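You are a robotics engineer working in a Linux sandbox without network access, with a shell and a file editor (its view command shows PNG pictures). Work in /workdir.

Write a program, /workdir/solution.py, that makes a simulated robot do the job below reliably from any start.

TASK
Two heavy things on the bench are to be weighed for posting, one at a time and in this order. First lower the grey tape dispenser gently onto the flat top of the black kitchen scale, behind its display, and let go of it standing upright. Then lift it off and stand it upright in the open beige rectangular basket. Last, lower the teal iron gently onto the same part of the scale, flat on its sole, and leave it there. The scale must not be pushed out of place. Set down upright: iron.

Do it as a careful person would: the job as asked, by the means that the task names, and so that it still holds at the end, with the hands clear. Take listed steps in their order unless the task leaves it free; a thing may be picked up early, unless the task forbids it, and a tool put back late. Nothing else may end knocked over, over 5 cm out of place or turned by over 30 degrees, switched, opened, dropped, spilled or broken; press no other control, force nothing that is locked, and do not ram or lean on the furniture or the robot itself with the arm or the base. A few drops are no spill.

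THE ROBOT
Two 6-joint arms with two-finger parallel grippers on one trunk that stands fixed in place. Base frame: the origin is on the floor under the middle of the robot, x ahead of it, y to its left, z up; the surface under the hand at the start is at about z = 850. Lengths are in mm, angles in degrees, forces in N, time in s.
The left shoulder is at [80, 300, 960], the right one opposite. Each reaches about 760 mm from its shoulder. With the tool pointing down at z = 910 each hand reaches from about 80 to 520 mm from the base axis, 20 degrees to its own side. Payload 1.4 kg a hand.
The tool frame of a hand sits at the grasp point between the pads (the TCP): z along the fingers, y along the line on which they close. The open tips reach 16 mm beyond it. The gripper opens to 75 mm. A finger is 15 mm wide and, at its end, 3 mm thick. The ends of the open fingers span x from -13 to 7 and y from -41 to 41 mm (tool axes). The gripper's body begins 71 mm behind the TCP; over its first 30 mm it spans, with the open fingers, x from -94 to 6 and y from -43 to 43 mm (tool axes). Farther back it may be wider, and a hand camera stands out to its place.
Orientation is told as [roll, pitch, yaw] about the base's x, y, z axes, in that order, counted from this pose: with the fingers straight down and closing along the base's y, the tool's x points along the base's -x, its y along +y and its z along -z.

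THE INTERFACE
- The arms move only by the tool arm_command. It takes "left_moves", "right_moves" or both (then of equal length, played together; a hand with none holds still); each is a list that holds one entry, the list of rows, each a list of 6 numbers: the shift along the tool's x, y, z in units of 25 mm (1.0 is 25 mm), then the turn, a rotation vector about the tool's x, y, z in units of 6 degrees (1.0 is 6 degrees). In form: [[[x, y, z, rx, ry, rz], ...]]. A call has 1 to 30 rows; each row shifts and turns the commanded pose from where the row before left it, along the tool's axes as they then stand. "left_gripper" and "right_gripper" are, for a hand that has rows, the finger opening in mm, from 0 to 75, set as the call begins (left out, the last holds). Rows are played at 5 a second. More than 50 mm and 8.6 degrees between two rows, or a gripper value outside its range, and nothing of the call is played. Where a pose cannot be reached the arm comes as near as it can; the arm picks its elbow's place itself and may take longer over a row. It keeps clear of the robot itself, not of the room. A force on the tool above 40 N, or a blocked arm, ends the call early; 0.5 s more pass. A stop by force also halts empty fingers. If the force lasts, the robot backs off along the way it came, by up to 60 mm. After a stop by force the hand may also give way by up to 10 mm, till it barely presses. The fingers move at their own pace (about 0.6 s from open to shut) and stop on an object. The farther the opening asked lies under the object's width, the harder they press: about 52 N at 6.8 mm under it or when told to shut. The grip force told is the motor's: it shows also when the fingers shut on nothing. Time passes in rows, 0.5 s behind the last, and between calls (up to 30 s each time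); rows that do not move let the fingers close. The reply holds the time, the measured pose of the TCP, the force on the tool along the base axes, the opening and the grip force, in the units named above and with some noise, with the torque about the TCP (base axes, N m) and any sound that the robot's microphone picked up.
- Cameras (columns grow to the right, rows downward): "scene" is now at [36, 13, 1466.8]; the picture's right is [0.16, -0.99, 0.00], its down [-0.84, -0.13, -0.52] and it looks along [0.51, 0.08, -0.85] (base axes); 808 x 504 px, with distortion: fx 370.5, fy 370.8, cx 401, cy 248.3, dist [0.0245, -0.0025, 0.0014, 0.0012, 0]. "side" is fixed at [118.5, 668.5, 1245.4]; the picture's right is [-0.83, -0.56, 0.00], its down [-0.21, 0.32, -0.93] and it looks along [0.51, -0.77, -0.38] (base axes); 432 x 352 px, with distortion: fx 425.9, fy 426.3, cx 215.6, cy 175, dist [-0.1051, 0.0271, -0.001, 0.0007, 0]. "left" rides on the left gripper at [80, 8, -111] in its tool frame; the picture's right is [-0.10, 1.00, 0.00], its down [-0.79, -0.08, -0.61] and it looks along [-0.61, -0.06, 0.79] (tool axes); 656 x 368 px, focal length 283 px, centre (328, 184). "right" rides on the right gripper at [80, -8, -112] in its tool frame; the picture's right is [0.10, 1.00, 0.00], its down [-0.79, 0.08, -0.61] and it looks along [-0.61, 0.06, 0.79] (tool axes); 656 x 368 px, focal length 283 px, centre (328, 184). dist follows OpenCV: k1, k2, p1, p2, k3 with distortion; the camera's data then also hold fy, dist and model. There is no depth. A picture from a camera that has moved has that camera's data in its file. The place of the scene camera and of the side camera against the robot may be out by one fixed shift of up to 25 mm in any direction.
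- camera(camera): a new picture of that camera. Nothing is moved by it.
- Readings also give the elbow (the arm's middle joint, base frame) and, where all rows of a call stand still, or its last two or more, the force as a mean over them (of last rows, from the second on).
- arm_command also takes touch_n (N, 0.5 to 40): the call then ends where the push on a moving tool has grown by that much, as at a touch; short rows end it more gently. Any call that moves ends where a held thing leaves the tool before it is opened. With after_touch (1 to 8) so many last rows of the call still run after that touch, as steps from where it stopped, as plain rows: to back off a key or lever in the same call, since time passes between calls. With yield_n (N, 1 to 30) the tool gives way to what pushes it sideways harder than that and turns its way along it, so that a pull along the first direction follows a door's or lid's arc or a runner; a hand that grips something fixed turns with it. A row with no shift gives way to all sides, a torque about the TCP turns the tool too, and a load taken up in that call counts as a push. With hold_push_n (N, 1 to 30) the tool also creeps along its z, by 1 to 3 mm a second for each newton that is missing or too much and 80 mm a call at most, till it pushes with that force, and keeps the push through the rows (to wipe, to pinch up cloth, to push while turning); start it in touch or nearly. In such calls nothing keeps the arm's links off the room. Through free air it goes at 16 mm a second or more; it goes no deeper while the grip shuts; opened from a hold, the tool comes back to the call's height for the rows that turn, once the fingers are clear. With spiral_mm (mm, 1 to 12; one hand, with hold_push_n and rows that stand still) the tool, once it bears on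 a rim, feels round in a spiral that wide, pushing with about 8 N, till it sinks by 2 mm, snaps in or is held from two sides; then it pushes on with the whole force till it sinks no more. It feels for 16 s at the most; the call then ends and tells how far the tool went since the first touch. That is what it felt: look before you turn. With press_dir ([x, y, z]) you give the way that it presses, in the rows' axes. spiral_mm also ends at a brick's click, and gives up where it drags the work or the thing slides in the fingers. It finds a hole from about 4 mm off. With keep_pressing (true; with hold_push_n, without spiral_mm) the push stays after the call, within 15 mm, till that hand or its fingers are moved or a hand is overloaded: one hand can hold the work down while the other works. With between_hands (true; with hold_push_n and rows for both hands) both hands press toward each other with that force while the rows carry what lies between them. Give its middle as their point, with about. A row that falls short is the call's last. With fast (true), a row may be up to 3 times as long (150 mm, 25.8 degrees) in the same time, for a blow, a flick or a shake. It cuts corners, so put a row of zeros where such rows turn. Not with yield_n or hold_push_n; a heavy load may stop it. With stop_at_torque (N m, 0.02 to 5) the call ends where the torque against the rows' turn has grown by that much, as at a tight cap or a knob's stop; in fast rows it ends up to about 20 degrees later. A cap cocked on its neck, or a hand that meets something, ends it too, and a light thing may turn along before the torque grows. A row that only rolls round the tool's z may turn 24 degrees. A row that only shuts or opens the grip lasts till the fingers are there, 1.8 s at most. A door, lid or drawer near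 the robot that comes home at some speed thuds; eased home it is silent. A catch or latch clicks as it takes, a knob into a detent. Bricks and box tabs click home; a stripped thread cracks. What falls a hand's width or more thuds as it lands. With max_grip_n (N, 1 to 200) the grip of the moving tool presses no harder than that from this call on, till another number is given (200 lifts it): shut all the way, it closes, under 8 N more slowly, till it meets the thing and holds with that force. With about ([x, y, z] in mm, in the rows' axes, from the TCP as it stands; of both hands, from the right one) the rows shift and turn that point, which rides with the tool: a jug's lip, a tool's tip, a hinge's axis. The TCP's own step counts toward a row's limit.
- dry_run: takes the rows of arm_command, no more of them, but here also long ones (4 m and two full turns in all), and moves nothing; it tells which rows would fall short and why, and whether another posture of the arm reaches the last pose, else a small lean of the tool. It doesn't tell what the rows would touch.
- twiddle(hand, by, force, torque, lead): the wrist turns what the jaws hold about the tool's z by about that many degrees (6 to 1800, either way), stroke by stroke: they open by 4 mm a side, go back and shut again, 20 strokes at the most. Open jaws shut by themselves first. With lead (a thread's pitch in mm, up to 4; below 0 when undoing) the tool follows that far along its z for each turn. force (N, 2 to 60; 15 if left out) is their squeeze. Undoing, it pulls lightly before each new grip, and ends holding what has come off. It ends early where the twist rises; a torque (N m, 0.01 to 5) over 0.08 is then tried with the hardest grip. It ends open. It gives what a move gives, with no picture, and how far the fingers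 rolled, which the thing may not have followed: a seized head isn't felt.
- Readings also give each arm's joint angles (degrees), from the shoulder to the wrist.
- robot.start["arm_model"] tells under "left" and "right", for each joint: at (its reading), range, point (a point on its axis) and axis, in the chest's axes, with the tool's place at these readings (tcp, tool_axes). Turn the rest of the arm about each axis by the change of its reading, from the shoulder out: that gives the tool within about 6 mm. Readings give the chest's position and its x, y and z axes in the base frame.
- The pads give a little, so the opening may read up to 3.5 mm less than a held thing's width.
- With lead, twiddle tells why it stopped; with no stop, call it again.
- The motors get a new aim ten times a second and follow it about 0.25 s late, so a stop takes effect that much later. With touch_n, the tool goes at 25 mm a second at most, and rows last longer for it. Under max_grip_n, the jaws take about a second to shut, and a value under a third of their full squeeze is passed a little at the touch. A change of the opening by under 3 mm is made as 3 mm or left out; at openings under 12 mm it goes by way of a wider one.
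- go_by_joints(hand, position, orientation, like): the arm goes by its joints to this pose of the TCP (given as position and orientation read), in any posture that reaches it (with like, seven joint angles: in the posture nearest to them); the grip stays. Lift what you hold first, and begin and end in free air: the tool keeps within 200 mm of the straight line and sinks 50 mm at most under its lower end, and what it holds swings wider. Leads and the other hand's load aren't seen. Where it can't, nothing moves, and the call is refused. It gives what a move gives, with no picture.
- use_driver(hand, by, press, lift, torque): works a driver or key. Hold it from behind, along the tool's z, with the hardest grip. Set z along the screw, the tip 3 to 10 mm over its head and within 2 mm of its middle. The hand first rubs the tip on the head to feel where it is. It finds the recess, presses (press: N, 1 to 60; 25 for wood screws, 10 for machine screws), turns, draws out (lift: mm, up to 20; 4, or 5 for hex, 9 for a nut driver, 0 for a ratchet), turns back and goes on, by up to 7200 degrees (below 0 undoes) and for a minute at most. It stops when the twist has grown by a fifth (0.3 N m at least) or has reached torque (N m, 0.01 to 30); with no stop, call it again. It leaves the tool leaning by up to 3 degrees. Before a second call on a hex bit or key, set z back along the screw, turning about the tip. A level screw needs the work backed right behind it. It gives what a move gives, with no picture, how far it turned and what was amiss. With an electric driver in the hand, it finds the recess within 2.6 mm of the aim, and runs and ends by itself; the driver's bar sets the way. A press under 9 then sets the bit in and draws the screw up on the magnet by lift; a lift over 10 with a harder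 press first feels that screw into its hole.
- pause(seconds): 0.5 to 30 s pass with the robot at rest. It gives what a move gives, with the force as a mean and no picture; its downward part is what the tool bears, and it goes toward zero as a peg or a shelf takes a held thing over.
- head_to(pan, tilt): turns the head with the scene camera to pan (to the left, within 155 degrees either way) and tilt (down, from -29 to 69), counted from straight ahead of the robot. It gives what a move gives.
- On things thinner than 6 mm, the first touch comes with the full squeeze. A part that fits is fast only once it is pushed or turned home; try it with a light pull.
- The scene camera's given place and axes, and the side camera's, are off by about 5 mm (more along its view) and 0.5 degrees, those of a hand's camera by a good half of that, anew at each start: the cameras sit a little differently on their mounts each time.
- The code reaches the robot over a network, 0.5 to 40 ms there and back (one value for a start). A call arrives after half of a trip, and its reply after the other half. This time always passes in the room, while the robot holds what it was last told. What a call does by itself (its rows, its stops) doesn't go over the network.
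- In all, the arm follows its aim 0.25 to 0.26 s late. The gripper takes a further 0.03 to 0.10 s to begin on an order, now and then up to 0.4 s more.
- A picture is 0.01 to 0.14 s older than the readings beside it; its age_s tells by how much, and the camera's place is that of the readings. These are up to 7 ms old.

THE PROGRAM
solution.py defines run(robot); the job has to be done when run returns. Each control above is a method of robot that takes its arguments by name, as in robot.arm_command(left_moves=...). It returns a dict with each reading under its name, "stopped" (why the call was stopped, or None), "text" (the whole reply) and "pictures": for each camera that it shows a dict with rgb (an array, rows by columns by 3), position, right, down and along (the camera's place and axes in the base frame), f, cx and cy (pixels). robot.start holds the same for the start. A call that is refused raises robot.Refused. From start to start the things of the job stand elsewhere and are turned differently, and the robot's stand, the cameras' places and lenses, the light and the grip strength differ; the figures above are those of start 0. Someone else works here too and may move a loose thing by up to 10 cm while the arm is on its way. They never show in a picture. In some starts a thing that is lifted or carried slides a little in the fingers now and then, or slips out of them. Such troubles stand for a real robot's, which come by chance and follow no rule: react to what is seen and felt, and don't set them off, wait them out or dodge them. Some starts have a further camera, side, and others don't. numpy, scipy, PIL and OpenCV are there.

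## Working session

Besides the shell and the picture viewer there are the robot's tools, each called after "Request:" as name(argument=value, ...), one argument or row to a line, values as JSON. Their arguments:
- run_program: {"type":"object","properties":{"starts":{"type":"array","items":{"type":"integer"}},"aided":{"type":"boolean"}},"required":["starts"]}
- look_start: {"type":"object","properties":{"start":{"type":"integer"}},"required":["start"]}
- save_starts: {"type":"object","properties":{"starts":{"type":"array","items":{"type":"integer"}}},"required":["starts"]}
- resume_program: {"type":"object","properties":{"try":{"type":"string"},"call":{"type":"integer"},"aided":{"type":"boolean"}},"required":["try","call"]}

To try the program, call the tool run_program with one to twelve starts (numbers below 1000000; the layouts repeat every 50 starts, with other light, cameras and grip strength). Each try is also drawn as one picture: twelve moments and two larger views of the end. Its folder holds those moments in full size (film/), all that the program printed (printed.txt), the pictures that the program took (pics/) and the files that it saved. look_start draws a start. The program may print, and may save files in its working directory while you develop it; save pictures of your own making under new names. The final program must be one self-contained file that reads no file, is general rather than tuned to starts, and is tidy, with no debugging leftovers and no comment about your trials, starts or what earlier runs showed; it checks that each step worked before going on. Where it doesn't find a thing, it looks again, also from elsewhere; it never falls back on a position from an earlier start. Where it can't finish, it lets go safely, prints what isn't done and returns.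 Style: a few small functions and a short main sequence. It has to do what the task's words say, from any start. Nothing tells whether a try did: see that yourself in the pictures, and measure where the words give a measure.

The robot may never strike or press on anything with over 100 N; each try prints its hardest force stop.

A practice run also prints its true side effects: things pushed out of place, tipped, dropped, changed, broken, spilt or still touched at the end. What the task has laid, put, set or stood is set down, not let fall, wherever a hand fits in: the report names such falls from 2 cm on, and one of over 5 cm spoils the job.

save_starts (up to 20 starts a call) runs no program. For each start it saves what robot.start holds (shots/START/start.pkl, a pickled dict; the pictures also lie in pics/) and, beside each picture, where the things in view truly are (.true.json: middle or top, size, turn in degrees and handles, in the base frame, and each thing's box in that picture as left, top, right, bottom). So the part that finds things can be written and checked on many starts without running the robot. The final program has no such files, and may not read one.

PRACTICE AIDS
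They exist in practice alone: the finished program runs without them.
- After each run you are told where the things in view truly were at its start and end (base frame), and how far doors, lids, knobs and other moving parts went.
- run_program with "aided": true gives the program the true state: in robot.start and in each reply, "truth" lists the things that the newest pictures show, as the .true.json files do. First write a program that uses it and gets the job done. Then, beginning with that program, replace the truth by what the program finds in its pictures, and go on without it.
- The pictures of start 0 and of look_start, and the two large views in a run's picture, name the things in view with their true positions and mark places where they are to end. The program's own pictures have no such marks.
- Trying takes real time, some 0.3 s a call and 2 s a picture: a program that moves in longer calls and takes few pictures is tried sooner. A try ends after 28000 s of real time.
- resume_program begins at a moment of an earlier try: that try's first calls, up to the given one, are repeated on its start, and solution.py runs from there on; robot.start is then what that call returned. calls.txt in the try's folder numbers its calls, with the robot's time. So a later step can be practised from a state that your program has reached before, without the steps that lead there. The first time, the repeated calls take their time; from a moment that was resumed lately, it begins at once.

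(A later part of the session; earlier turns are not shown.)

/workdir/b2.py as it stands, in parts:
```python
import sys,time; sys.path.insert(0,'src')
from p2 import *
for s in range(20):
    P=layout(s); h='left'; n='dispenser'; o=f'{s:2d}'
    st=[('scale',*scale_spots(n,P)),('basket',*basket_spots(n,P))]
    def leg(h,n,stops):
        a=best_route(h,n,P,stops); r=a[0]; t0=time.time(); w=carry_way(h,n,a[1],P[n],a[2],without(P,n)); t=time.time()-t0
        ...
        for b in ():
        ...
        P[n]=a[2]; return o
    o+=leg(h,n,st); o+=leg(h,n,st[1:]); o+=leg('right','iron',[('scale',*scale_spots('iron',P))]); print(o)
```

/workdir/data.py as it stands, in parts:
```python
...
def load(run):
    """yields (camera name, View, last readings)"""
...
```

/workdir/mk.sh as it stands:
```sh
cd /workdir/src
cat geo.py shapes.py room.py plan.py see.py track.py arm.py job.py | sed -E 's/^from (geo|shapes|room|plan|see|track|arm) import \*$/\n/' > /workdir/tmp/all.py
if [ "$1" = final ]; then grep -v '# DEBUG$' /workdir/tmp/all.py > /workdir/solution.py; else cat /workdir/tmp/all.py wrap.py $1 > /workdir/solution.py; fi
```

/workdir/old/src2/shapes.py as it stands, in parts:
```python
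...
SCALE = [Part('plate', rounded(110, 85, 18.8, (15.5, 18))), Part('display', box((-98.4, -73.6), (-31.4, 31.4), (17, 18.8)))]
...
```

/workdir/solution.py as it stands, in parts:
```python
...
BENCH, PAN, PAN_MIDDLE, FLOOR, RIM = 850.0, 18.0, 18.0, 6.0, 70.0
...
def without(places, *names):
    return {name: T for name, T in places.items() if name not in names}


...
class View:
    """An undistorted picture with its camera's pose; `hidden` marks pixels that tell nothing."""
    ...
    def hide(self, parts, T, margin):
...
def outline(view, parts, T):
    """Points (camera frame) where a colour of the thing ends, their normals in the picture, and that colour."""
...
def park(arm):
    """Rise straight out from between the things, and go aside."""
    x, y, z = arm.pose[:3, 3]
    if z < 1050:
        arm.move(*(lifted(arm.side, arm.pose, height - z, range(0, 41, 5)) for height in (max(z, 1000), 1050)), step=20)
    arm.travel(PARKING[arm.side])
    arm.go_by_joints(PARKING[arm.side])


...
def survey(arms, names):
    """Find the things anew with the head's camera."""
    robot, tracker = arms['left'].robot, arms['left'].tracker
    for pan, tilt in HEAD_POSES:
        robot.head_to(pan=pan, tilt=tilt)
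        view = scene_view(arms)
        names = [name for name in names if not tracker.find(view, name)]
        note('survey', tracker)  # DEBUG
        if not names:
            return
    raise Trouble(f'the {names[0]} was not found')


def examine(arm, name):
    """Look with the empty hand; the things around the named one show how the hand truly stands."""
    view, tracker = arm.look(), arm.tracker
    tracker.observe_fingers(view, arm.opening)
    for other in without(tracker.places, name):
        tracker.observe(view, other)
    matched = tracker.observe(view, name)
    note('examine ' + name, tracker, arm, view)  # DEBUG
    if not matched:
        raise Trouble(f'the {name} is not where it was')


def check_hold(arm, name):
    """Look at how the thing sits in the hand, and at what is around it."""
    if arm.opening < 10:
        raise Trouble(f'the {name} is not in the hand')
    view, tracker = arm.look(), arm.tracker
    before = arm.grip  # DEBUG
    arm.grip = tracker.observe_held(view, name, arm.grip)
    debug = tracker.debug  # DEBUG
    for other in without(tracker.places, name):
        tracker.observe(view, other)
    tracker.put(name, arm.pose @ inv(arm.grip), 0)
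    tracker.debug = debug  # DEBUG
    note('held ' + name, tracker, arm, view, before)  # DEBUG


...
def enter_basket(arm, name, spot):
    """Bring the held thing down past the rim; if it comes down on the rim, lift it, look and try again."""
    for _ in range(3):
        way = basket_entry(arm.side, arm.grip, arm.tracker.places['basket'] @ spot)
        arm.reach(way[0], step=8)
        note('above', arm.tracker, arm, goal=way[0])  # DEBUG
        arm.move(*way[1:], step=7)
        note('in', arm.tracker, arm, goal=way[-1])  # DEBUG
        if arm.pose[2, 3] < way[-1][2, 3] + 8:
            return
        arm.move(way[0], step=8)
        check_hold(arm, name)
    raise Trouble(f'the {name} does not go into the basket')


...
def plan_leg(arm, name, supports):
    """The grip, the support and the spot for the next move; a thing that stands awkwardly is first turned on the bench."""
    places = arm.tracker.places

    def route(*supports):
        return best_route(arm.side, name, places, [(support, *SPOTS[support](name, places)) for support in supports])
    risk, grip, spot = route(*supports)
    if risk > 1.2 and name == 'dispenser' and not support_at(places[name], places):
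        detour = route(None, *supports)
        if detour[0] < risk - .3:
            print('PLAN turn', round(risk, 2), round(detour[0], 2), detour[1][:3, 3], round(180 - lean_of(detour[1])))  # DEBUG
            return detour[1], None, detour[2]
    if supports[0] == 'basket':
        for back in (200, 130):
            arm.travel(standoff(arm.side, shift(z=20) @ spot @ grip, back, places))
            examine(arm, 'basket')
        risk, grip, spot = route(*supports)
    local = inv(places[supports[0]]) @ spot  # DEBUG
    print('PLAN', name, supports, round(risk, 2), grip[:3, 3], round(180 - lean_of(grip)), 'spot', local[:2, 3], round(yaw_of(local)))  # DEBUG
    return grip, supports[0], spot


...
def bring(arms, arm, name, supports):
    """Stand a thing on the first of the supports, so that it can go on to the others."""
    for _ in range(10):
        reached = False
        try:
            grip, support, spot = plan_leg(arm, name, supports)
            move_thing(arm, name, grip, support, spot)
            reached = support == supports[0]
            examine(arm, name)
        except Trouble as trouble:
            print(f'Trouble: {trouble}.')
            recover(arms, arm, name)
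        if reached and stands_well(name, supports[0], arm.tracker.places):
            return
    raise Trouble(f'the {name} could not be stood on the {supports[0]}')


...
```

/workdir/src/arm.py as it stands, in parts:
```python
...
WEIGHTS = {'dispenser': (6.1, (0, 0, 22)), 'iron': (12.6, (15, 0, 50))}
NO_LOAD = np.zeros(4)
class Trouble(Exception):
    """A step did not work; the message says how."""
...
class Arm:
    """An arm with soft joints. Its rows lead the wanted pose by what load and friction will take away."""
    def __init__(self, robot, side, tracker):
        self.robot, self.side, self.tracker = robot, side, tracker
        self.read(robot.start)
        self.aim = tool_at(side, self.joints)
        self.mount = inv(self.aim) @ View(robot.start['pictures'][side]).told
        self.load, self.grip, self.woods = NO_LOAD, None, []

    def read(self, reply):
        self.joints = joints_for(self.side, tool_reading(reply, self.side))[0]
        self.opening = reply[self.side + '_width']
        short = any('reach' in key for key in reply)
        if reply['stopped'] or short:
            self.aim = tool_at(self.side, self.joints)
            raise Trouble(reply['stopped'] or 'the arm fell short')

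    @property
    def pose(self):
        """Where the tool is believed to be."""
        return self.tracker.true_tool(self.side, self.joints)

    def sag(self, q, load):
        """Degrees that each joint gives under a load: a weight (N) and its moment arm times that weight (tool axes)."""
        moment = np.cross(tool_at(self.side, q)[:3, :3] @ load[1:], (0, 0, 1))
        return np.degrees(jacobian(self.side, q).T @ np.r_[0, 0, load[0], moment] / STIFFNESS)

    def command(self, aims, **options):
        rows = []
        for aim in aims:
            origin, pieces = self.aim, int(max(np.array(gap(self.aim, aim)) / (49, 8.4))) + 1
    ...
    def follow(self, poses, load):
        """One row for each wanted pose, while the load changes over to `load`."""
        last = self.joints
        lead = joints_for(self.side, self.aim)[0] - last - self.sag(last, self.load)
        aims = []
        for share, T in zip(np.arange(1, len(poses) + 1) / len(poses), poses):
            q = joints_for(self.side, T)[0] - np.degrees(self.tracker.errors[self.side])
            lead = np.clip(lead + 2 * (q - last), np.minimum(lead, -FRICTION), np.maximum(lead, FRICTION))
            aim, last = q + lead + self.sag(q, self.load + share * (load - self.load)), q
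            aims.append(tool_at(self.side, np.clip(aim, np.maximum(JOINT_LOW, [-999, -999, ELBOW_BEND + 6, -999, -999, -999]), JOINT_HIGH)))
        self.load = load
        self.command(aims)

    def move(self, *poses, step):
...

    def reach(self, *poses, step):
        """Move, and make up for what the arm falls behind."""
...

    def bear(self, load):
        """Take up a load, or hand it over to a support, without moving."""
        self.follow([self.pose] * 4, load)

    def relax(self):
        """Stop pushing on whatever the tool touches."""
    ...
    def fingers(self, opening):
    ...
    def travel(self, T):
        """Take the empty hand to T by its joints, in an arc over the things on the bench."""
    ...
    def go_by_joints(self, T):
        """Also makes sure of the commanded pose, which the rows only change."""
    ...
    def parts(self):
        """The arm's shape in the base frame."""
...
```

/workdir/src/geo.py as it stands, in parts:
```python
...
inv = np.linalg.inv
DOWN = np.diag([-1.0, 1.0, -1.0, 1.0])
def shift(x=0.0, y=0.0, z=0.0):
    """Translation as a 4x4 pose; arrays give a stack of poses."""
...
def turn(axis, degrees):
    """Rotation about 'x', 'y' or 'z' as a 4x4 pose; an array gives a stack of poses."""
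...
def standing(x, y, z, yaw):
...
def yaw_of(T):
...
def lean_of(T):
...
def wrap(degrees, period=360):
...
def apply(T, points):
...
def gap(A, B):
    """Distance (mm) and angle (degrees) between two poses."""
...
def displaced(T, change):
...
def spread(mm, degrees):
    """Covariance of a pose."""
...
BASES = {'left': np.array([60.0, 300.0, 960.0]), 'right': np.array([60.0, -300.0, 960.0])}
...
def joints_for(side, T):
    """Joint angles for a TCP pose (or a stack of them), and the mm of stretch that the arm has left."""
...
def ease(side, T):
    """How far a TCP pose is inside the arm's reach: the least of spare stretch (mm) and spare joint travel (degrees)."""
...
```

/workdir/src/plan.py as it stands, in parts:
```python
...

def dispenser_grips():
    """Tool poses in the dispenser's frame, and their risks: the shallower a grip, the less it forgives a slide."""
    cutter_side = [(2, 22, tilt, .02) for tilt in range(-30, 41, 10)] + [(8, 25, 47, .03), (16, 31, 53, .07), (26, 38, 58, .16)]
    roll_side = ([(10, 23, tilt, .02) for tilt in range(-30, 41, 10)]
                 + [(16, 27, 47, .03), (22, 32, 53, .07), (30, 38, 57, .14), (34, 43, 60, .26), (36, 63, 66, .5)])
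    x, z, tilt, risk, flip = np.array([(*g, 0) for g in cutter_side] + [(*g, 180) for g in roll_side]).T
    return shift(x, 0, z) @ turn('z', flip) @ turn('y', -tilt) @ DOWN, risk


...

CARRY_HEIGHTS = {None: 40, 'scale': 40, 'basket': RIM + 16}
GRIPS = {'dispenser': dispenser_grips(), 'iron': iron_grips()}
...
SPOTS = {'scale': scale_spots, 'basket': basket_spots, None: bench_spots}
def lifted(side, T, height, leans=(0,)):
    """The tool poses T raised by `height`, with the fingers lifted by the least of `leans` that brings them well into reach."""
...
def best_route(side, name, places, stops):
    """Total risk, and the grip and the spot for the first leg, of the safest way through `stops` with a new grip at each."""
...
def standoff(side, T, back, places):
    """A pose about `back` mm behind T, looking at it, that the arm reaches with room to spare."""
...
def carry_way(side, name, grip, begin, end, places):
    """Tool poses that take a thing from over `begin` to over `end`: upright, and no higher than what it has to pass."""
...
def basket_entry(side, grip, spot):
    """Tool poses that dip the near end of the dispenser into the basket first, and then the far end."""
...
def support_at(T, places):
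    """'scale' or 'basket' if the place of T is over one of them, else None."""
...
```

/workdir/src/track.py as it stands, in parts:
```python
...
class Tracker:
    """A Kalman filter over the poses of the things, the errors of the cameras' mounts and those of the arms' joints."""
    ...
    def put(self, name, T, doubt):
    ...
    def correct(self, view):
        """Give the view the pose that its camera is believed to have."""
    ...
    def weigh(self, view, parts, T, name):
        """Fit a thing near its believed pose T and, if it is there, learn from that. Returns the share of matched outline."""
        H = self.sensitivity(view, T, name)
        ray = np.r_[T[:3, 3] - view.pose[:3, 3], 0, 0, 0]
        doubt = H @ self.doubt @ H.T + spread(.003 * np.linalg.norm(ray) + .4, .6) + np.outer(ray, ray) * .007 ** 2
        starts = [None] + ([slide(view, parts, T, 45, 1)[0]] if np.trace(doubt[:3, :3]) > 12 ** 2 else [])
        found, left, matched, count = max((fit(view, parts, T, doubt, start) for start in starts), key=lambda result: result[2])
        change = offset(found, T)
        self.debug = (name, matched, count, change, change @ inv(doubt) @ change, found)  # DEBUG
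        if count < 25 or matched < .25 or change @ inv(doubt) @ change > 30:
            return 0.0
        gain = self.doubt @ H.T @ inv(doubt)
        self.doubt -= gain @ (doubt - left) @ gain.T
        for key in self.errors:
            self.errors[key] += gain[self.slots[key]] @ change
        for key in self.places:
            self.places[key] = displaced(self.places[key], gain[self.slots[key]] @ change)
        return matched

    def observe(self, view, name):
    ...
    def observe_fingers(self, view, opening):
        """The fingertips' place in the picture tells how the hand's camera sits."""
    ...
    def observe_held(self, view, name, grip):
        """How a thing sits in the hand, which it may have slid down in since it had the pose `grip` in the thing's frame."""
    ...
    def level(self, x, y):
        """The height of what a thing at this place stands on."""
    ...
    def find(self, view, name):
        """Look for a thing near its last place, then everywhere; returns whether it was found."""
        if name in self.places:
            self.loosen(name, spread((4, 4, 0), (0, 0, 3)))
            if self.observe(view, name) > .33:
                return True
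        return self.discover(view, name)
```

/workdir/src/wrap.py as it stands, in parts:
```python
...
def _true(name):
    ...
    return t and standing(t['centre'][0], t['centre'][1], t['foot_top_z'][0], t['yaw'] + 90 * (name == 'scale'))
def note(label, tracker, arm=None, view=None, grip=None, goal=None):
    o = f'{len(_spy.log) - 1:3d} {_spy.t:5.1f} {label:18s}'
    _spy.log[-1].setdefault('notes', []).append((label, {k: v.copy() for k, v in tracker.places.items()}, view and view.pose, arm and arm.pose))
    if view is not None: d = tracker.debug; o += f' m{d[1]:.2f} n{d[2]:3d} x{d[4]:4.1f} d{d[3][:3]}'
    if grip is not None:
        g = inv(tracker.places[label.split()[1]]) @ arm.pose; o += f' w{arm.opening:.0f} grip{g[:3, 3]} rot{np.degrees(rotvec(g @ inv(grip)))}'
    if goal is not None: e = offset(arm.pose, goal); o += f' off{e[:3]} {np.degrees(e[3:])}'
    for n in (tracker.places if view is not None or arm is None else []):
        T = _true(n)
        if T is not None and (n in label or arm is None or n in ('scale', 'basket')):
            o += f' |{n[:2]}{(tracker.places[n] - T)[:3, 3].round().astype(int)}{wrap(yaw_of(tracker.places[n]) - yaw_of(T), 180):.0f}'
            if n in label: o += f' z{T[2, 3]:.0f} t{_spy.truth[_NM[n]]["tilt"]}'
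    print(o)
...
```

View /workdir/tmp/v.png

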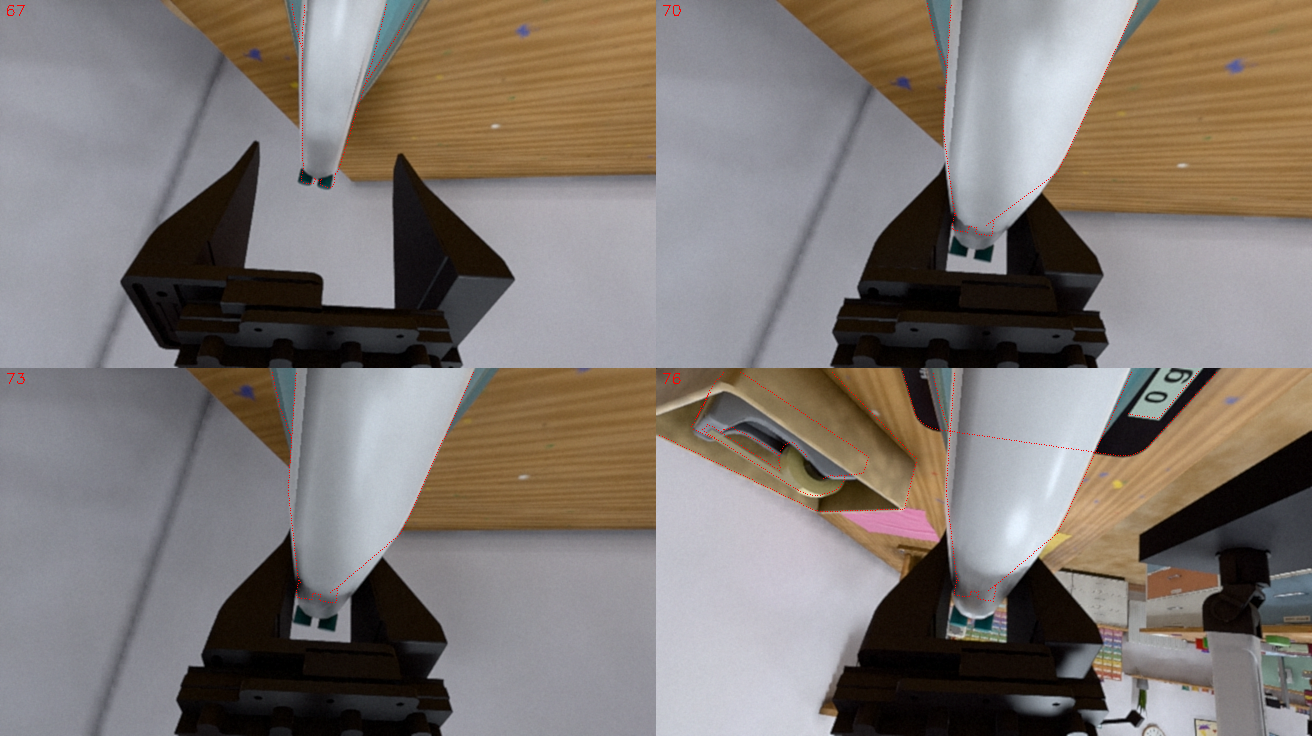

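```bash
cd /workdir && cp -r src old/src_ctx4 && python - <<'EOF'
import re
p='src/geo.py'; s=open(p).read()
s+='''

def reachable(side, T):
    """T, or else the pose at its place that leans outward just enough for the arm to reach it."""
    if ease(side, T) >= 0:
        return T
    x, y, _ = T[:3, 3] - BASES[side]
    axis = np.array([0, 0, 0, y, -x, 0]) / np.hypot(x, y)
    options = np.array([displaced(T, lean * axis) for lean in np.radians(np.arange(0, 35, .5))])
    return options[np.minimum(ease(side, options), 0).argmax()]
'''
open(p,'w').write(s)
p='src/arm.py'; s=open(p).read()
s=s.replace("q = joints_for(self.side, T)[0] - np.degrees(self.tracker.errors[self.side])","q = joints_for(self.side, reachable(self.side, T))[0] - np.degrees(self.tracker.errors[self.side])")
s=s.replace('''    def bear(self, load):
        """Take up a load, or hand it over to a support, without moving."""
        self.follow([self.pose] * 4, load)''','''    def bear(self, load, rows):
        """Take up a load, or hand it over to a support, without moving."""
        self.follow([self.pose] * rows, load)''')
s=s.replace('''    @property
    def pose(self):''','''    @property
    def holding(self):
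        return self.grip is not None and self.opening > 10

    @property
    def pose(self):''')
open(p,'w').write(s)
p='src/track.py'; s=open(p).read()
s=s.replace('''"""Fit a thing near its believed pose T and, if it is there, learn from that. Returns the share of matched outline."""''','''"""Fit a thing near its believed pose T and, if it is there, learn from that.

        Returns the share of its outline that matches: 0 if it is not there, None if too little of it is in view."""''')
s=s.replace('''        if count < 25 or matched < .25 or change @ inv(doubt) @ change > 30:
            return 0.0''','''        if count < 25:
            return None
        if matched < .25 or change @ inv(doubt) @ change > 30:
            return 0.0''')
s=s.replace("if self.observe(view, name) > .33:","if (self.observe(view, name) or 0) > .33:")
open(p,'w').write(s)
EOF
cat > src/job.py <<'EOF'
from arm import *
# ---------------------------------------------------------------- the job

PARKING = {side: standing(250, 520 * sign, 1080, 50 * sign) @ turn('y', -20) @ DOWN for side, sign in (('left', 1), ('right', -1))}
HEAD_POSES = ((-5, 50), (15, 42), (-28, 55))
STEPS = (('dispenser', ['scale', 'basket']), ('dispenser', ['basket']), ('iron', ['scale']))


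def park(arm):
    """Rise straight out from between the things, and go aside."""
    height = arm.pose[2, 3]
    if height < 1050:
        arm.move(*(lifted(arm.side, arm.pose, z - height, range(0, 41, 5)) for z in (max(height, 1000), 1050)), step=20)
    arm.travel(PARKING[arm.side])
    arm.go_by_joints(PARKING[arm.side])


def examine(arm, name):
    """Look with the empty hand; the things around the named one show how the hand truly stands."""
    view, tracker = arm.look(), arm.tracker
    tracker.observe_fingers(view, arm.opening)
    for other in without(tracker.places, name):
        tracker.observe(view, other)
    matched = tracker.observe(view, name)
    note('examine ' + name, tracker, arm, view)  # DEBUG
    if not matched:
        raise Trouble(f'the {name} is not where it was')


def check_hold(arm, name):
    """Look at how the thing sits in the hand; returns how well each of the other things was seen at its place."""
    if not arm.holding:
        raise Trouble(f'the {name} is not in the hand')
    view, tracker = arm.look(), arm.tracker
    before = arm.grip  # DEBUG
    if name == 'dispenser':
        arm.grip = tracker.observe_held(view, name, arm.grip)
    debug = tracker.debug  # DEBUG
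    tracker.put(name, arm.pose @ inv(arm.grip), 0)
    seen = {other: tracker.observe(view, other) for other in without(tracker.places, name)}
    tracker.put(name, arm.pose @ inv(arm.grip), 0)
    tracker.debug = debug  # DEBUG
    note('held ' + name, tracker, arm, view, before, seen=seen)  # DEBUG
    return seen


def take(arm, name, grip):
    """Close in on a thing, looking twice, and grip it; returns where it stood."""
    places = arm.tracker.places
    arm.travel(standoff(arm.side, places[name] @ grip, 130, places))
    examine(arm, name)
    arm.move(standoff(arm.side, places[name] @ grip, 60, places), step=20)
    examine(arm, name)
    origin = places[name]
    arm.reach(origin @ grip @ shift(z=-25), origin @ grip, step=10)
    arm.grip = inv(origin) @ arm.pose
    arm.fingers(0)
    check_hold(arm, name)
    return origin


def carry(arm, head, name, support, spot):
    """Lift the held thing, take it over a spot of the support, and make sure that the support is still there."""
    places, (weight, centre) = arm.tracker.places, WEIGHTS[name]

    def way():
        return carry_way(arm.side, name, arm.grip, places[name], place_of(support, places) @ spot, without(places, name))
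    arm.bear(weight * np.r_[1, apply(inv(arm.grip), [centre])[0]], 4)
    arm.move(way()[0], step=12)
    check_hold(arm, name)
    poses = way()
    if support == 'basket':
        poses[-1] = basket_entry(arm.side, arm.grip, places[support] @ spot)[0]
    arm.move(*poses, step=25)
    note('over', arm.tracker, arm, goal=poses[-1])  # DEBUG
    if not check_hold(arm, name).get(support, True) and arm.tracker.observe(head.look(), support) == 0:
        raise Trouble(f'the {support} is not where it was')


def enter_basket(arm, name, spot):
    """Bring the held thing down past the rim; if it comes down on the rim, lift it, look and try again."""
    for _ in range(3):
        way = basket_entry(arm.side, arm.grip, arm.tracker.places['basket'] @ spot)
        arm.reach(way[0], step=8)
        note('above', arm.tracker, arm, goal=way[0])  # DEBUG
        arm.move(*way[1:], step=7)
        note('in', arm.tracker, arm, goal=way[-1])  # DEBUG
        if arm.pose[2, 3] < way[-1][2, 3] + 8:
            return
        arm.move(way[0], step=8)
        check_hold(arm, name)
    raise Trouble(f'the {name} does not go into the basket')


def lower(arm, T):
    """Lower the tool through the pose T till something stops it, and hand the weight over."""
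    for depth in range(6, 120, 8):
        arm.move(shift(z=-depth) @ T, step=4)
        if arm.pose[2, 3] > T[2, 3] - depth + 3:
            break
    note('touch', arm.tracker, arm, goal=T)  # DEBUG
    arm.bear(NO_LOAD, 10)
    note('borne', arm.tracker, arm, goal=T)  # DEBUG


def deliver(arm, head, name, support, spot):
    """Stand the held thing on a spot of the support (or of the bench)."""
    carry(arm, head, name, support, spot)
    if support == 'basket':
        enter_basket(arm, name, spot)
    T = place_of(support, arm.tracker.places) @ spot @ arm.grip
    arm.reach(shift(z=10) @ T, step=10)
    note('near', arm.tracker, arm, goal=shift(z=10) @ T)  # DEBUG
    lower(arm, T)
    if not arm.holding:
        raise Trouble(f'the {name} is not in the hand')


def let_go(arm, name):
    """Open the hand, draw it back and park it."""
    tracker = arm.tracker
    arm.relax()
    if arm.grip is not None:
        left = arm.pose @ inv(arm.grip)
        tracker.put(name, standing(*left[:2, 3], tracker.level(*left[:2, 3]), yaw_of(left)), spread((5, 5, .5), (.3, .3, 3)))
    note('relaxed', tracker, arm, goal=arm.pose)  # DEBUG
    arm.grip = None
    arm.fingers(75)
    T = arm.pose
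    arm.move(shift(z=6) @ T @ shift(z=-20), shift(z=15) @ standoff(arm.side, T, 60, tracker.places), standoff(arm.side, T, 130, tracker.places), step=15)
    park(arm)


def move_thing(arm, head, name, grip, support, spot):
    """Take a thing to a spot of the support, or back to where it was if that fails; returns whether it got there."""
    places = arm.tracker.places
    goals = [(support, inv(place_of(support, places)) @ spot)]
    try:
        origin = take(arm, name, grip)
        source = support_at(origin, places)
        back = (source, inv(place_of(source, places)) @ origin)
        try:
            deliver(arm, head, name, *goals[0])
        except Trouble:
            if arm.holding:
                check_hold(arm, name)
                deliver(arm, head, name, *back)
            raise
        return True
    except Trouble as trouble:
        print(f'Trouble: {trouble}.')
        if arm.holding and arm.load.any():
            lower(arm, arm.pose)
        return False
    finally:
        let_go(arm, name)


def plan_leg(arms, name, supports):
    """The arm, the grip, the support and the spot for the next move; a thing that stands awkwardly is first turned on the bench."""
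    places = arms['left'].tracker.places

    def route(side, *supports):
        return best_route(side, name, places, [(support, *SPOTS[support](name, places)) for support in supports])
    risk, grip, spot, side = min(((*route(side, *supports), side) for side in arms), key=lambda plan: plan[0])
    arm = arms[side]
    if risk > 1.2 and name == 'dispenser' and not support_at(places[name], places):
        detour = min(((*route(side, None, *supports), side) for side in arms), key=lambda plan: plan[0])
        if detour[0] < risk - .3:
            print('PLAN turn', round(risk, 2), round(detour[0], 2), detour[1][:3, 3], round(180 - lean_of(detour[1])))  # DEBUG
            return arms[detour[3]], detour[1], None, detour[2]
    if supports[0] == 'basket':
        for back in (200, 130):
            arm.travel(standoff(side, shift(z=20) @ spot @ grip, back, places))
            examine(arm, 'basket')
        risk, grip, spot = route(side, *supports)
    local = inv(places[supports[0]]) @ spot  # DEBUG
    print('PLAN', side, name, supports, round(risk, 2), grip[:3, 3], round(180 - lean_of(grip)), 'spot', local[:2, 3], round(yaw_of(local)))  # DEBUG
    return arm, grip, supports[0], spot


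def stands_well(name, support, places):
    local = inv(places[support]) @ places[name]
    return support_at(places[name], places) == support and (support == 'basket' or np.hypot(local[0, 3] - PAN_MIDDLE, local[1, 3]) < 25)


def bring(arms, head, name, supports):
    """Stand a thing on the first of the supports, so that it can go on to the others."""
    for _ in range(10):
        try:
            arm, grip, support, spot = plan_leg(arms, name, supports)
            arrived = move_thing(arm, head, name, grip, support, spot) and support == supports[0]
        except Trouble as trouble:
            print(f'Trouble: {trouble}.')
            arrived = False
            for arm in arms.values():
                park(arm)
        head.survey(['scale', 'basket', name])
        if arrived and stands_well(name, supports[0], head.tracker.places):
            return
    raise Trouble(f'the {name} could not be stood on the {supports[0]}')


class Head:
    """The scene camera."""

    def __init__(self, robot, tracker, arms):
        self.robot, self.tracker, self.arms = robot, tracker, arms

    def look(self):
        """A picture with the arms masked."""
        view = View(self.robot.camera(camera='scene')['pictures']['scene'])
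        view.camera = 'scene'
        self.tracker.correct(view)
        view.hide([part for arm in self.arms.values() for part in arm.parts()], np.eye(4), 5)
        view.robot_mask = view.hidden.copy()
        return view

    def survey(self, names):
        """Find the things anew, turning the head for those that are not found."""
        for pan, tilt in HEAD_POSES:
            self.robot.head_to(pan=pan, tilt=tilt)
            view = self.look()
            names = [name for name in names if not self.tracker.find(view, name)]
            note('survey', self.tracker)  # DEBUG
            if not names:
                return
        raise Trouble(f'the {names[0]} was not found')


def run(robot):
    tracker = Tracker()
    arms = {side: Arm(robot, side, tracker) for side in BASES}
    head = Head(robot, tracker, arms)
    for arm in arms.values():
        park(arm)
    head.survey(['scale', 'basket', 'iron', 'dispenser'])
    for name, supports in STEPS:
        bring(arms, head, name, supports)
EOF
python - <<'EOF'
p='/workdir/src/plan.py'; s=open(p).read()
s+='''

def place_of(support, places):
    return places[support] if support else np.eye(4)
'''
s=s.replace("(36, 63, 66, .5)","(34, 67, 66, .5)")
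s=s.replace("CARRY_HEIGHTS = {None: 40, 'scale': 40,","CARRY_HEIGHTS = {None: 44, 'scale': 44,")
open(p,'w').write(s)
p='/workdir/src/wrap.py'; s=open(p).read()
s=s.replace("def note(label, tracker, arm=None, view=None, grip=None, goal=None):","def note(label, tracker, arm=None, view=None, grip=None, goal=None, seen=None):")
s=s.replace("    if goal is not None:","    if seen is not None: o += ' seen ' + ' '.join(f'{k[:2]}{v:.1f}' for k, v in seen.items() if v is not None)\n    if goal is not None:")
s=s.replace("    print(o)\n","""    S = _true('scale')
    if S is not None:
        _spy.scale0 = getattr(_spy, 'scale0') if 'scale0' in vars(_spy) else S
        d = gap(S, _spy.scale0)
        if d[0] > 1.5 or d[1] > 1.5: o += f' SCALE{d[0]:.0f}/{d[1]:.0f}'; _spy.scale0 = S
    print(o)
""")
open(p,'w').write(s)
EOF
sh mk.sh && cd /workdir && python -c "import ast;ast.parse(open('solution.py').read())" && python b2.py
```

```text
 0 | z48,48,48 lean0 e19 sw24 r0.14 (10,23,40R) | z48,76,94 lean6 e6 sw75 r0.13 (16,27,47R) | z48,48,48 lean0 e9 sw22 r0.21 (21,126,-13R)
 1 | z48,48,48 lean0 e21 sw-21 r0.93 (10,23,40R) | z48,77,99 lean8 e7 sw-15 r0.89 (34,67,66R) | z48,48,48 lean0 e11 sw112 r0.10 (15,121,40R)
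 2 | z48,48,48 lean0 e6 sw-104 r0.85 (2,22,-10C) | z48,82,94 lean6 e11 sw-42 r0.67 (16,27,47R) | z48,48,48 lean0 e18 sw124 r0.25 (14,121,44C)
 3 | z48,48,48 lean0 e7 sw-64 r0.33 (2,22,-20C) | z48,73,88 lean0 e15 sw-33 r0.10 (16,27,47R) | z48,48,48 lean0 e19 sw45 r0.06 (16,121,32R)
 4 | z48,48,48 lean0 e36 sw-48 r0.63 (10,23,40R) | z48,76,88 lean0 e30 sw8 r0.58 (34,67,66R) | z48,48,48 lean0 e11 sw25 r0.09 (22,127,-31R)
 5 | z48,48,48 lean0 e20 sw11 r0.61 (10,23,40R) | z48,76,91 lean2 e8 sw21 r0.59 (34,67,66R) | z48,48,48 lean0 e14 sw99 r0.09 (13,121,40C)
 6 | z48,48,48 lean0 e45 sw-11 r0.75 (10,23,30R) | z48,70,96 lean6 e6 sw16 r0.73 (34,67,66R) | z48,48,48 lean0 e19 sw88 r0.12 (14,121,48C)
 7 | z48,48,48 lean0 e6 sw79 r0.75 (2,22,-10C) | z48,70,99 lean8 e10 sw121 r0.65 (34,67,66R) | z48,48,48 lean0 e10 sw0 r0.08 (7,125,-16C)
 8 | z48,48,48 lean0 e45 sw-7 r0.58 (10,23,30R) | z48,73,94 lean6 e8 sw-6 r0.56 (34,67,66R) | z48,48,48 lean0 e15 sw119 r0.09 (16,121,32R)
 9 | z48,48,48 lean0 e20 sw22 r0.22 (10,23,40R) | z48,74,92 lean4 e9 sw71 r0.22 (22,32,53R) | z48,48,48 lean0 e11 sw8 r0.06 (7,124,-8C)
10 | z48,48,48 lean0 e15 sw-92 r0.17 (16,27,47R) | z48,77,94 lean6 e5 sw52 r0.12 (16,27,47R) | z48,48,48 lean0 e15 sw113 r0.10 (17,121,23R)
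11 | z48,48,48 lean0 e16 sw-68 r0.36 (2,22,20C) | z48,79,92 lean6 e6 sw55 r0.32 (2,22,40C) | z48,48,48 lean0 e18 sw6 r0.06 (13,121,40C)
12 | z48,48,48 lean0 e10 sw-18 r296.91 (2,22,40C) | z48,71,93 lean14 e-10 sw0 r299.66 (26,38,58C) | z48,48,48 lean0 e16 sw-2 r0.11 (7,125,-14C)
13 | z48,48,48 lean0 e17 sw-61 r0.18 (10,23,40R) | z48,77,94 lean6 e7 sw-10 r0.13 (16,27,47R) | z48,48,48 lean0 e19 sw117 r0.22 (14,121,44R)
14 | z48,48,48 lean0 e20 sw-54 r0.19 (10,23,40R) | z48,76,92 lean4 e9 sw50 r0.17 (22,32,53R) | z48,48,48 lean0 e15 sw14 r0.06 (21,124,-7R)
15 | z56,53,48 lean14 e-7 sw-107 r16.79 (2,22,-20C) | z48,79,88 lean0 e31 sw-14 r0.84 (34,67,66R) | z48,48,48 lean0 e19 sw129 r0.09 (12,121,32C)
16 | z48,48,48 lean0 e16 sw-85 r13.16 (10,23,40R) | z48,72,108 lean14 e5 sw46 r13.12 (34,67,66R) | z48,48,48 lean0 e21 sw53 r0.19 (14,121,44C)
17 | z48,48,48 lean0 e16 sw-58 r0.87 (10,23,40R) | z48,74,99 lean8 e7 sw9 r0.83 (34,67,66R) | z48,48,48 lean0 e13 sw113 r0.10 (13,121,40C)
18 | z48,48,48 lean0 e15 sw-46 r0.62 (10,23,40R) | z48,73,96 lean6 e10 sw-41 r0.57 (34,67,66R) | z48,48,48 lean0 e12 sw83 r0.07 (17,121,24R)
19 | z48,48,48 lean0 e38 sw-5 r0.12 (10,23,40R) | z48,78,94 lean6 e6 sw58 r0.12 (16,27,47R) | z48,48,48 lean0 e19 sw104 r0.12 (13,121,39C)
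```

Request:
run_program(
  starts=[58,3,0],
  aided=true,
)

```text
start 58: the program ran to its end; ended at 269 s after 124 calls; force stops 0; side effects: none; picture: runs/020_start58/film.png
truly, at the start (base frame, mm): tape dispenser middle [435.0, 243.0, 886.0], turned 132.0 degrees; kitchen scale pan top [478.0, 0.0, 868.0], turned -90.0 degrees; scrap basket top [710.0, 120.0, 856.0], turned 113.0 degrees; iron middle [542.0, -292.0, 926.0], turned 146.0 degrees; felt square middle [442.0, 438.0, 851.0], its own corners [[350.0, 548.0, 851.0], [331.0, 352.0, 851.0], [528.0, 332.0, 852.0], [548.0, 528.0, 851.0]], 100% lying open; iron heat dial middle [530.0, -284.0, 929.0], turned to 0.0 degrees (shut 0.0, open 270.0); kitchen scale tare button middle [374.0, -55.0, 869.0], slid to -0.0 (shut 0.0, open 2.0); kitchen scale middle [460.0, 0.0, 859.0], turned -90.0 degrees; tailors chalk drawer middle [536.0, 47.0, 688.0], slid to 0.0 (shut 0.0, open 382.0); linen square middle [715.0, 436.0, 851.0], its own corners [[606.0, 533.0, 852.0], [615.0, 338.0, 851.0], [812.0, 346.0, 853.0], [803.0, 540.0, 853.0]], 100% lying open; scrap basket middle [710.0, 120.0, 885.0], turned 113.0 degrees
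truly, at the end (base frame, mm): tape dispenser middle [719.0, 123.0, 892.0], turned 131.0 degrees; scrap basket top [710.0, 120.0, 856.0], turned 113.0 degrees; iron middle [480.0, 22.0, 944.0], turned -95.0 degrees; foil board middle [170.0, -650.0, 852.0], turned -180.0 degrees; felt square middle [442.0, 438.0, 851.0], its own corners [[350.0, 548.0, 851.0], [331.0, 352.0, 851.0], [528.0, 332.0, 852.0], [548.0, 528.0, 851.0]], 100% lying open; drum carder crank middle [546.0, 720.0, 996.0], turned to 0.0 degrees (shut 0.0, open 360.0); embossing mill bed middle [150.0, -850.0, 885.0], slid to 0.0 (shut 0.0, open 200.0); embossing mill pattern roll middle [50.0, -850.0, 916.0], turned to 0.0 degrees (shut 0.0, open 360.0)
truly, parts that move: iron heat dial turns from 0 (shut) to 270 (open) degrees: 0 at the start, 0 to 0 on the way, 0 at the end; kitchen scale tare button slides from 0 (shut) to 2 (open) mm: -0 at the start, -0 to -0 on the way, -0 at the end; tailors chalk drawer slides from 0 (shut) to 382 (open) mm: 0 at the start, 0 to 0 on the way, 0 at the end; drum carder crank turns from 0 (shut) to 360 (open) degrees: 0 at the start, 0 to 0 on the way, 0 at the end; embossing mill bed slides from 0 (shut) to 200 (open) mm: 0 at the start, 0 to 0 on the way, 0 at the end; big beads drawer slides from 0 (shut) to 382 (open) mm: 0 at the start, 0 to 0 on the way, 0 at the end; drum carder drum turns from 0 (shut) to 360 (open) degrees: 0 at the start, 0 to 0 on the way, 0 at the end; embossing mill crank turns from 0 (shut) to 1080 (open) degrees: 0 at the start, 0 to 0 on the way, 0 at the end

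start 3: the program ran to its end; ended at 704 s after 328 calls; force stops 0; side effects: tape dispenser was let fall 4 cm into its place; picture: runs/020_start3/film.png
truly, at the start (base frame, mm): tape dispenser middle [352.0, 125.0, 886.0], turned -96.0 degrees; kitchen scale pan top [478.0, -50.0, 868.0], turned -90.0 degrees; scrap basket top [687.0, 166.0, 856.0], turned -13.0 degrees; iron middle [462.0, -304.0, 926.0], turned -140.0 degrees; felt square middle [442.0, 388.0, 851.0], its own corners [[350.0, 498.0, 851.0], [331.0, 302.0, 851.0], [528.0, 282.0, 852.0], [548.0, 478.0, 851.0]], 100% lying open; iron heat dial middle [450.0, -314.0, 929.0], turned to 0.0 degrees (shut 0.0, open 270.0); kitchen scale tare button middle [374.0, -105.0, 869.0], slid to -0.0 (shut 0.0, open 2.0); kitchen scale middle [460.0, -50.0, 859.0], turned -90.0 degrees; scrap basket middle [687.0, 166.0, 885.0], turned -13.0 degrees; tailors chalk drawer middle [536.0, -3.0, 688.0], slid to 0.0 (shut 0.0, open 382.0); linen square middle [715.0, 386.0, 851.0], its own corners [[606.0, 483.0, 852.0], [615.0, 288.0, 851.0], [812.0, 296.0, 853.0], [803.0, 490.0, 853.0]], 100% lying open; drum carder crank middle [546.0, 670.0, 996.0], turned to 0.0 degrees (shut 0.0, open 360.0)
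truly, at the end (base frame, mm): tape dispenser middle [572.0, 59.0, 895.0], turned 167.0 degrees; kitchen scale pan top [478.0, -50.0, 868.0], turned -90.0 degrees; scrap basket top [675.0, 167.0, 856.0], turned -14.0 degrees; iron middle [464.0, -301.0, 926.0], turned -140.0 degrees; foil board middle [170.0, -700.0, 852.0], turned -180.0 degrees; felt square middle [442.0, 388.0, 851.0], its own corners [[350.0, 498.0, 851.0], [331.0, 302.0, 851.0], [528.0, 282.0, 852.0], [548.0, 478.0, 851.0]], 100% lying open; iron heat dial middle [453.0, -311.0, 929.0], turned to 0.0 degrees (shut 0.0, open 270.0); embossing mill crank middle [50.0, -783.0, 1001.0], turned to 0.0 degrees (shut 0.0, open 1080.0); drum carder crank middle [546.0, 670.0, 996.0], turned to 0.0 degrees (shut 0.0, open 360.0); foil board middle [-70.0, -700.0, 852.0], turned -180.0 degrees; embossing mill bed middle [150.0, -900.0, 885.0], slid to 0.0 (shut 0.0, open 200.0); drum carder drum middle [650.0, 670.0, 960.0], turned to 0.0 degrees (shut 0.0, open 360.0)
truly, parts that move: iron heat dial turns from 0 (shut) to 270 (open) degrees: 0 at the start, 0 to 0 on the way, 0 at the end; kitchen scale tare button slides from 0 (shut) to 2 (open) mm: -0 at the start, -0 to -0 on the way, -0 at the end; tailors chalk drawer slides from 0 (shut) to 382 (open) mm: 0 at the start, 0 to 0 on the way, 0 at the end; drum carder crank turns from 0 (shut) to 360 (open) degrees: 0 at the start, 0 to 0 on the way, 0 at the end; drum carder drum turns from 0 (shut) to 360 (open) degrees: 0 at the start, 0 to 0 on the way, 0 at the end; embossing mill crank turns from 0 (shut) to 1080 (open) degrees: 0 at the start, 0 to 0 on the way, 0 at the end; embossing mill bed slides from 0 (shut) to 200 (open) mm: 0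 at the start, 0 to 0 on the way, 0 at the end; big beads drawer slides from 0 (shut) to 382 (open) mm: 0 at the start, 0 to 0 on the way, 0 at the end

start 0: the program ran to its end; ended at 431 s after 202 calls; force stops 0; side effects: none; picture: runs/020_start0/film.png
truly, at the start (base frame, mm): tape dispenser middle [423.0, 173.0, 886.0], turned 81.0 degrees; kitchen scale pan top [528.0, -50.0, 868.0], turned -90.0 degrees; scrap basket top [715.0, 171.0, 856.0], turned -174.0 degrees; iron middle [642.0, -385.0, 926.0], turned 78.0 degrees; felt square middle [492.0, 388.0, 851.0], its own corners [[400.0, 498.0, 851.0], [381.0, 302.0, 851.0], [578.0, 282.0, 852.0], [598.0, 478.0, 851.0]], 100% lying open; kitchen scale tare button middle [424.0, -105.0, 869.0], slid to -0.0 (shut 0.0, open 2.0); iron heat dial middle [645.0, -370.0, 929.0], turned to 0.0 degrees (shut 0.0, open 270.0); kitchen scale middle [510.0, -50.0, 859.0], turned -90.0 degrees; scrap basket middle [715.0, 171.0, 885.0], turned -174.0 degrees; linen square middle [765.0, 386.0, 851.0], its own corners [[656.0, 483.0, 852.0], [665.0, 288.0, 851.0], [862.0, 296.0, 853.0], [853.0, 490.0, 853.0]], 100% lying open; tailors chalk drawer middle [586.0, -3.0, 688.0], slid to 0.0 (shut 0.0, open 382.0); drum carder crank middle [596.0, 670.0, 996.0], turned to 0.0 degrees (shut 0.0, open 360.0)
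truly, at the end (base frame, mm): tape dispenser middle [716.0, 169.0, 892.0], turned -176.0 degrees; kitchen scale pan top [528.0, -49.0, 868.0], turned -90.0 degrees; iron middle [530.0, -51.0, 944.0], turned 94.0 degrees; foil board middle [220.0, -700.0, 852.0], turned -180.0 degrees; embossing mill crank middle [100.0, -783.0, 1001.0], turned to 0.0 degrees (shut 0.0, open 1080.0); felt square middle [492.0, 388.0, 851.0], its own corners [[400.0, 498.0, 851.0], [381.0, 302.0, 851.0], [578.0, 282.0, 852.0], [598.0, 478.0, 851.0]], 100% lying open; drum carder crank middle [596.0, 670.0, 996.0], turned to 0.0 degrees (shut 0.0, open 360.0); embossing mill bed middle [200.0, -900.0, 885.0], slid to 0.0 (shut 0.0, open 200.0); embossing mill pattern roll middle [100.0, -900.0, 916.0], turned to 0.0 degrees (shut 0.0, open 360.0)
truly, parts that move: kitchen scale tare button slides from 0 (shut) to 2 (open) mm: -0 at the start, -0 to -0 on the way, -0 at the end; iron heat dial turns from 0 (shut) to 270 (open) degrees: 0 at the start, 0 to 0.6 on the way, 0 at the end; tailors chalk drawer slides from 0 (shut) to 382 (open) mm: 0 at the start, 0 to 0 on the way, 0 at the end; drum carder crank turns from 0 (shut) to 360 (open) degrees: 0 at the start, 0 to 0 on the way, 0 at the end; drum carder drum turns from 0 (shut) to 360 (open) degrees: 0 at the start, 0 to 0 on the way, 0 at the end; embossing mill crank turns from 0 (shut) to 1080 (open) degrees: 0 at the start, 0 to 0 on the way, 0 at the end; embossing mill bed slides from 0 (shut) to 200 (open) mm: 0 at the start, 0 to 0 on the way, 0 at the end; embossing mill pattern roll turns from 0 (shut) to 360 (open) degrees: 0 at the start, 0 to 0 on the way, 0 at the end
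```

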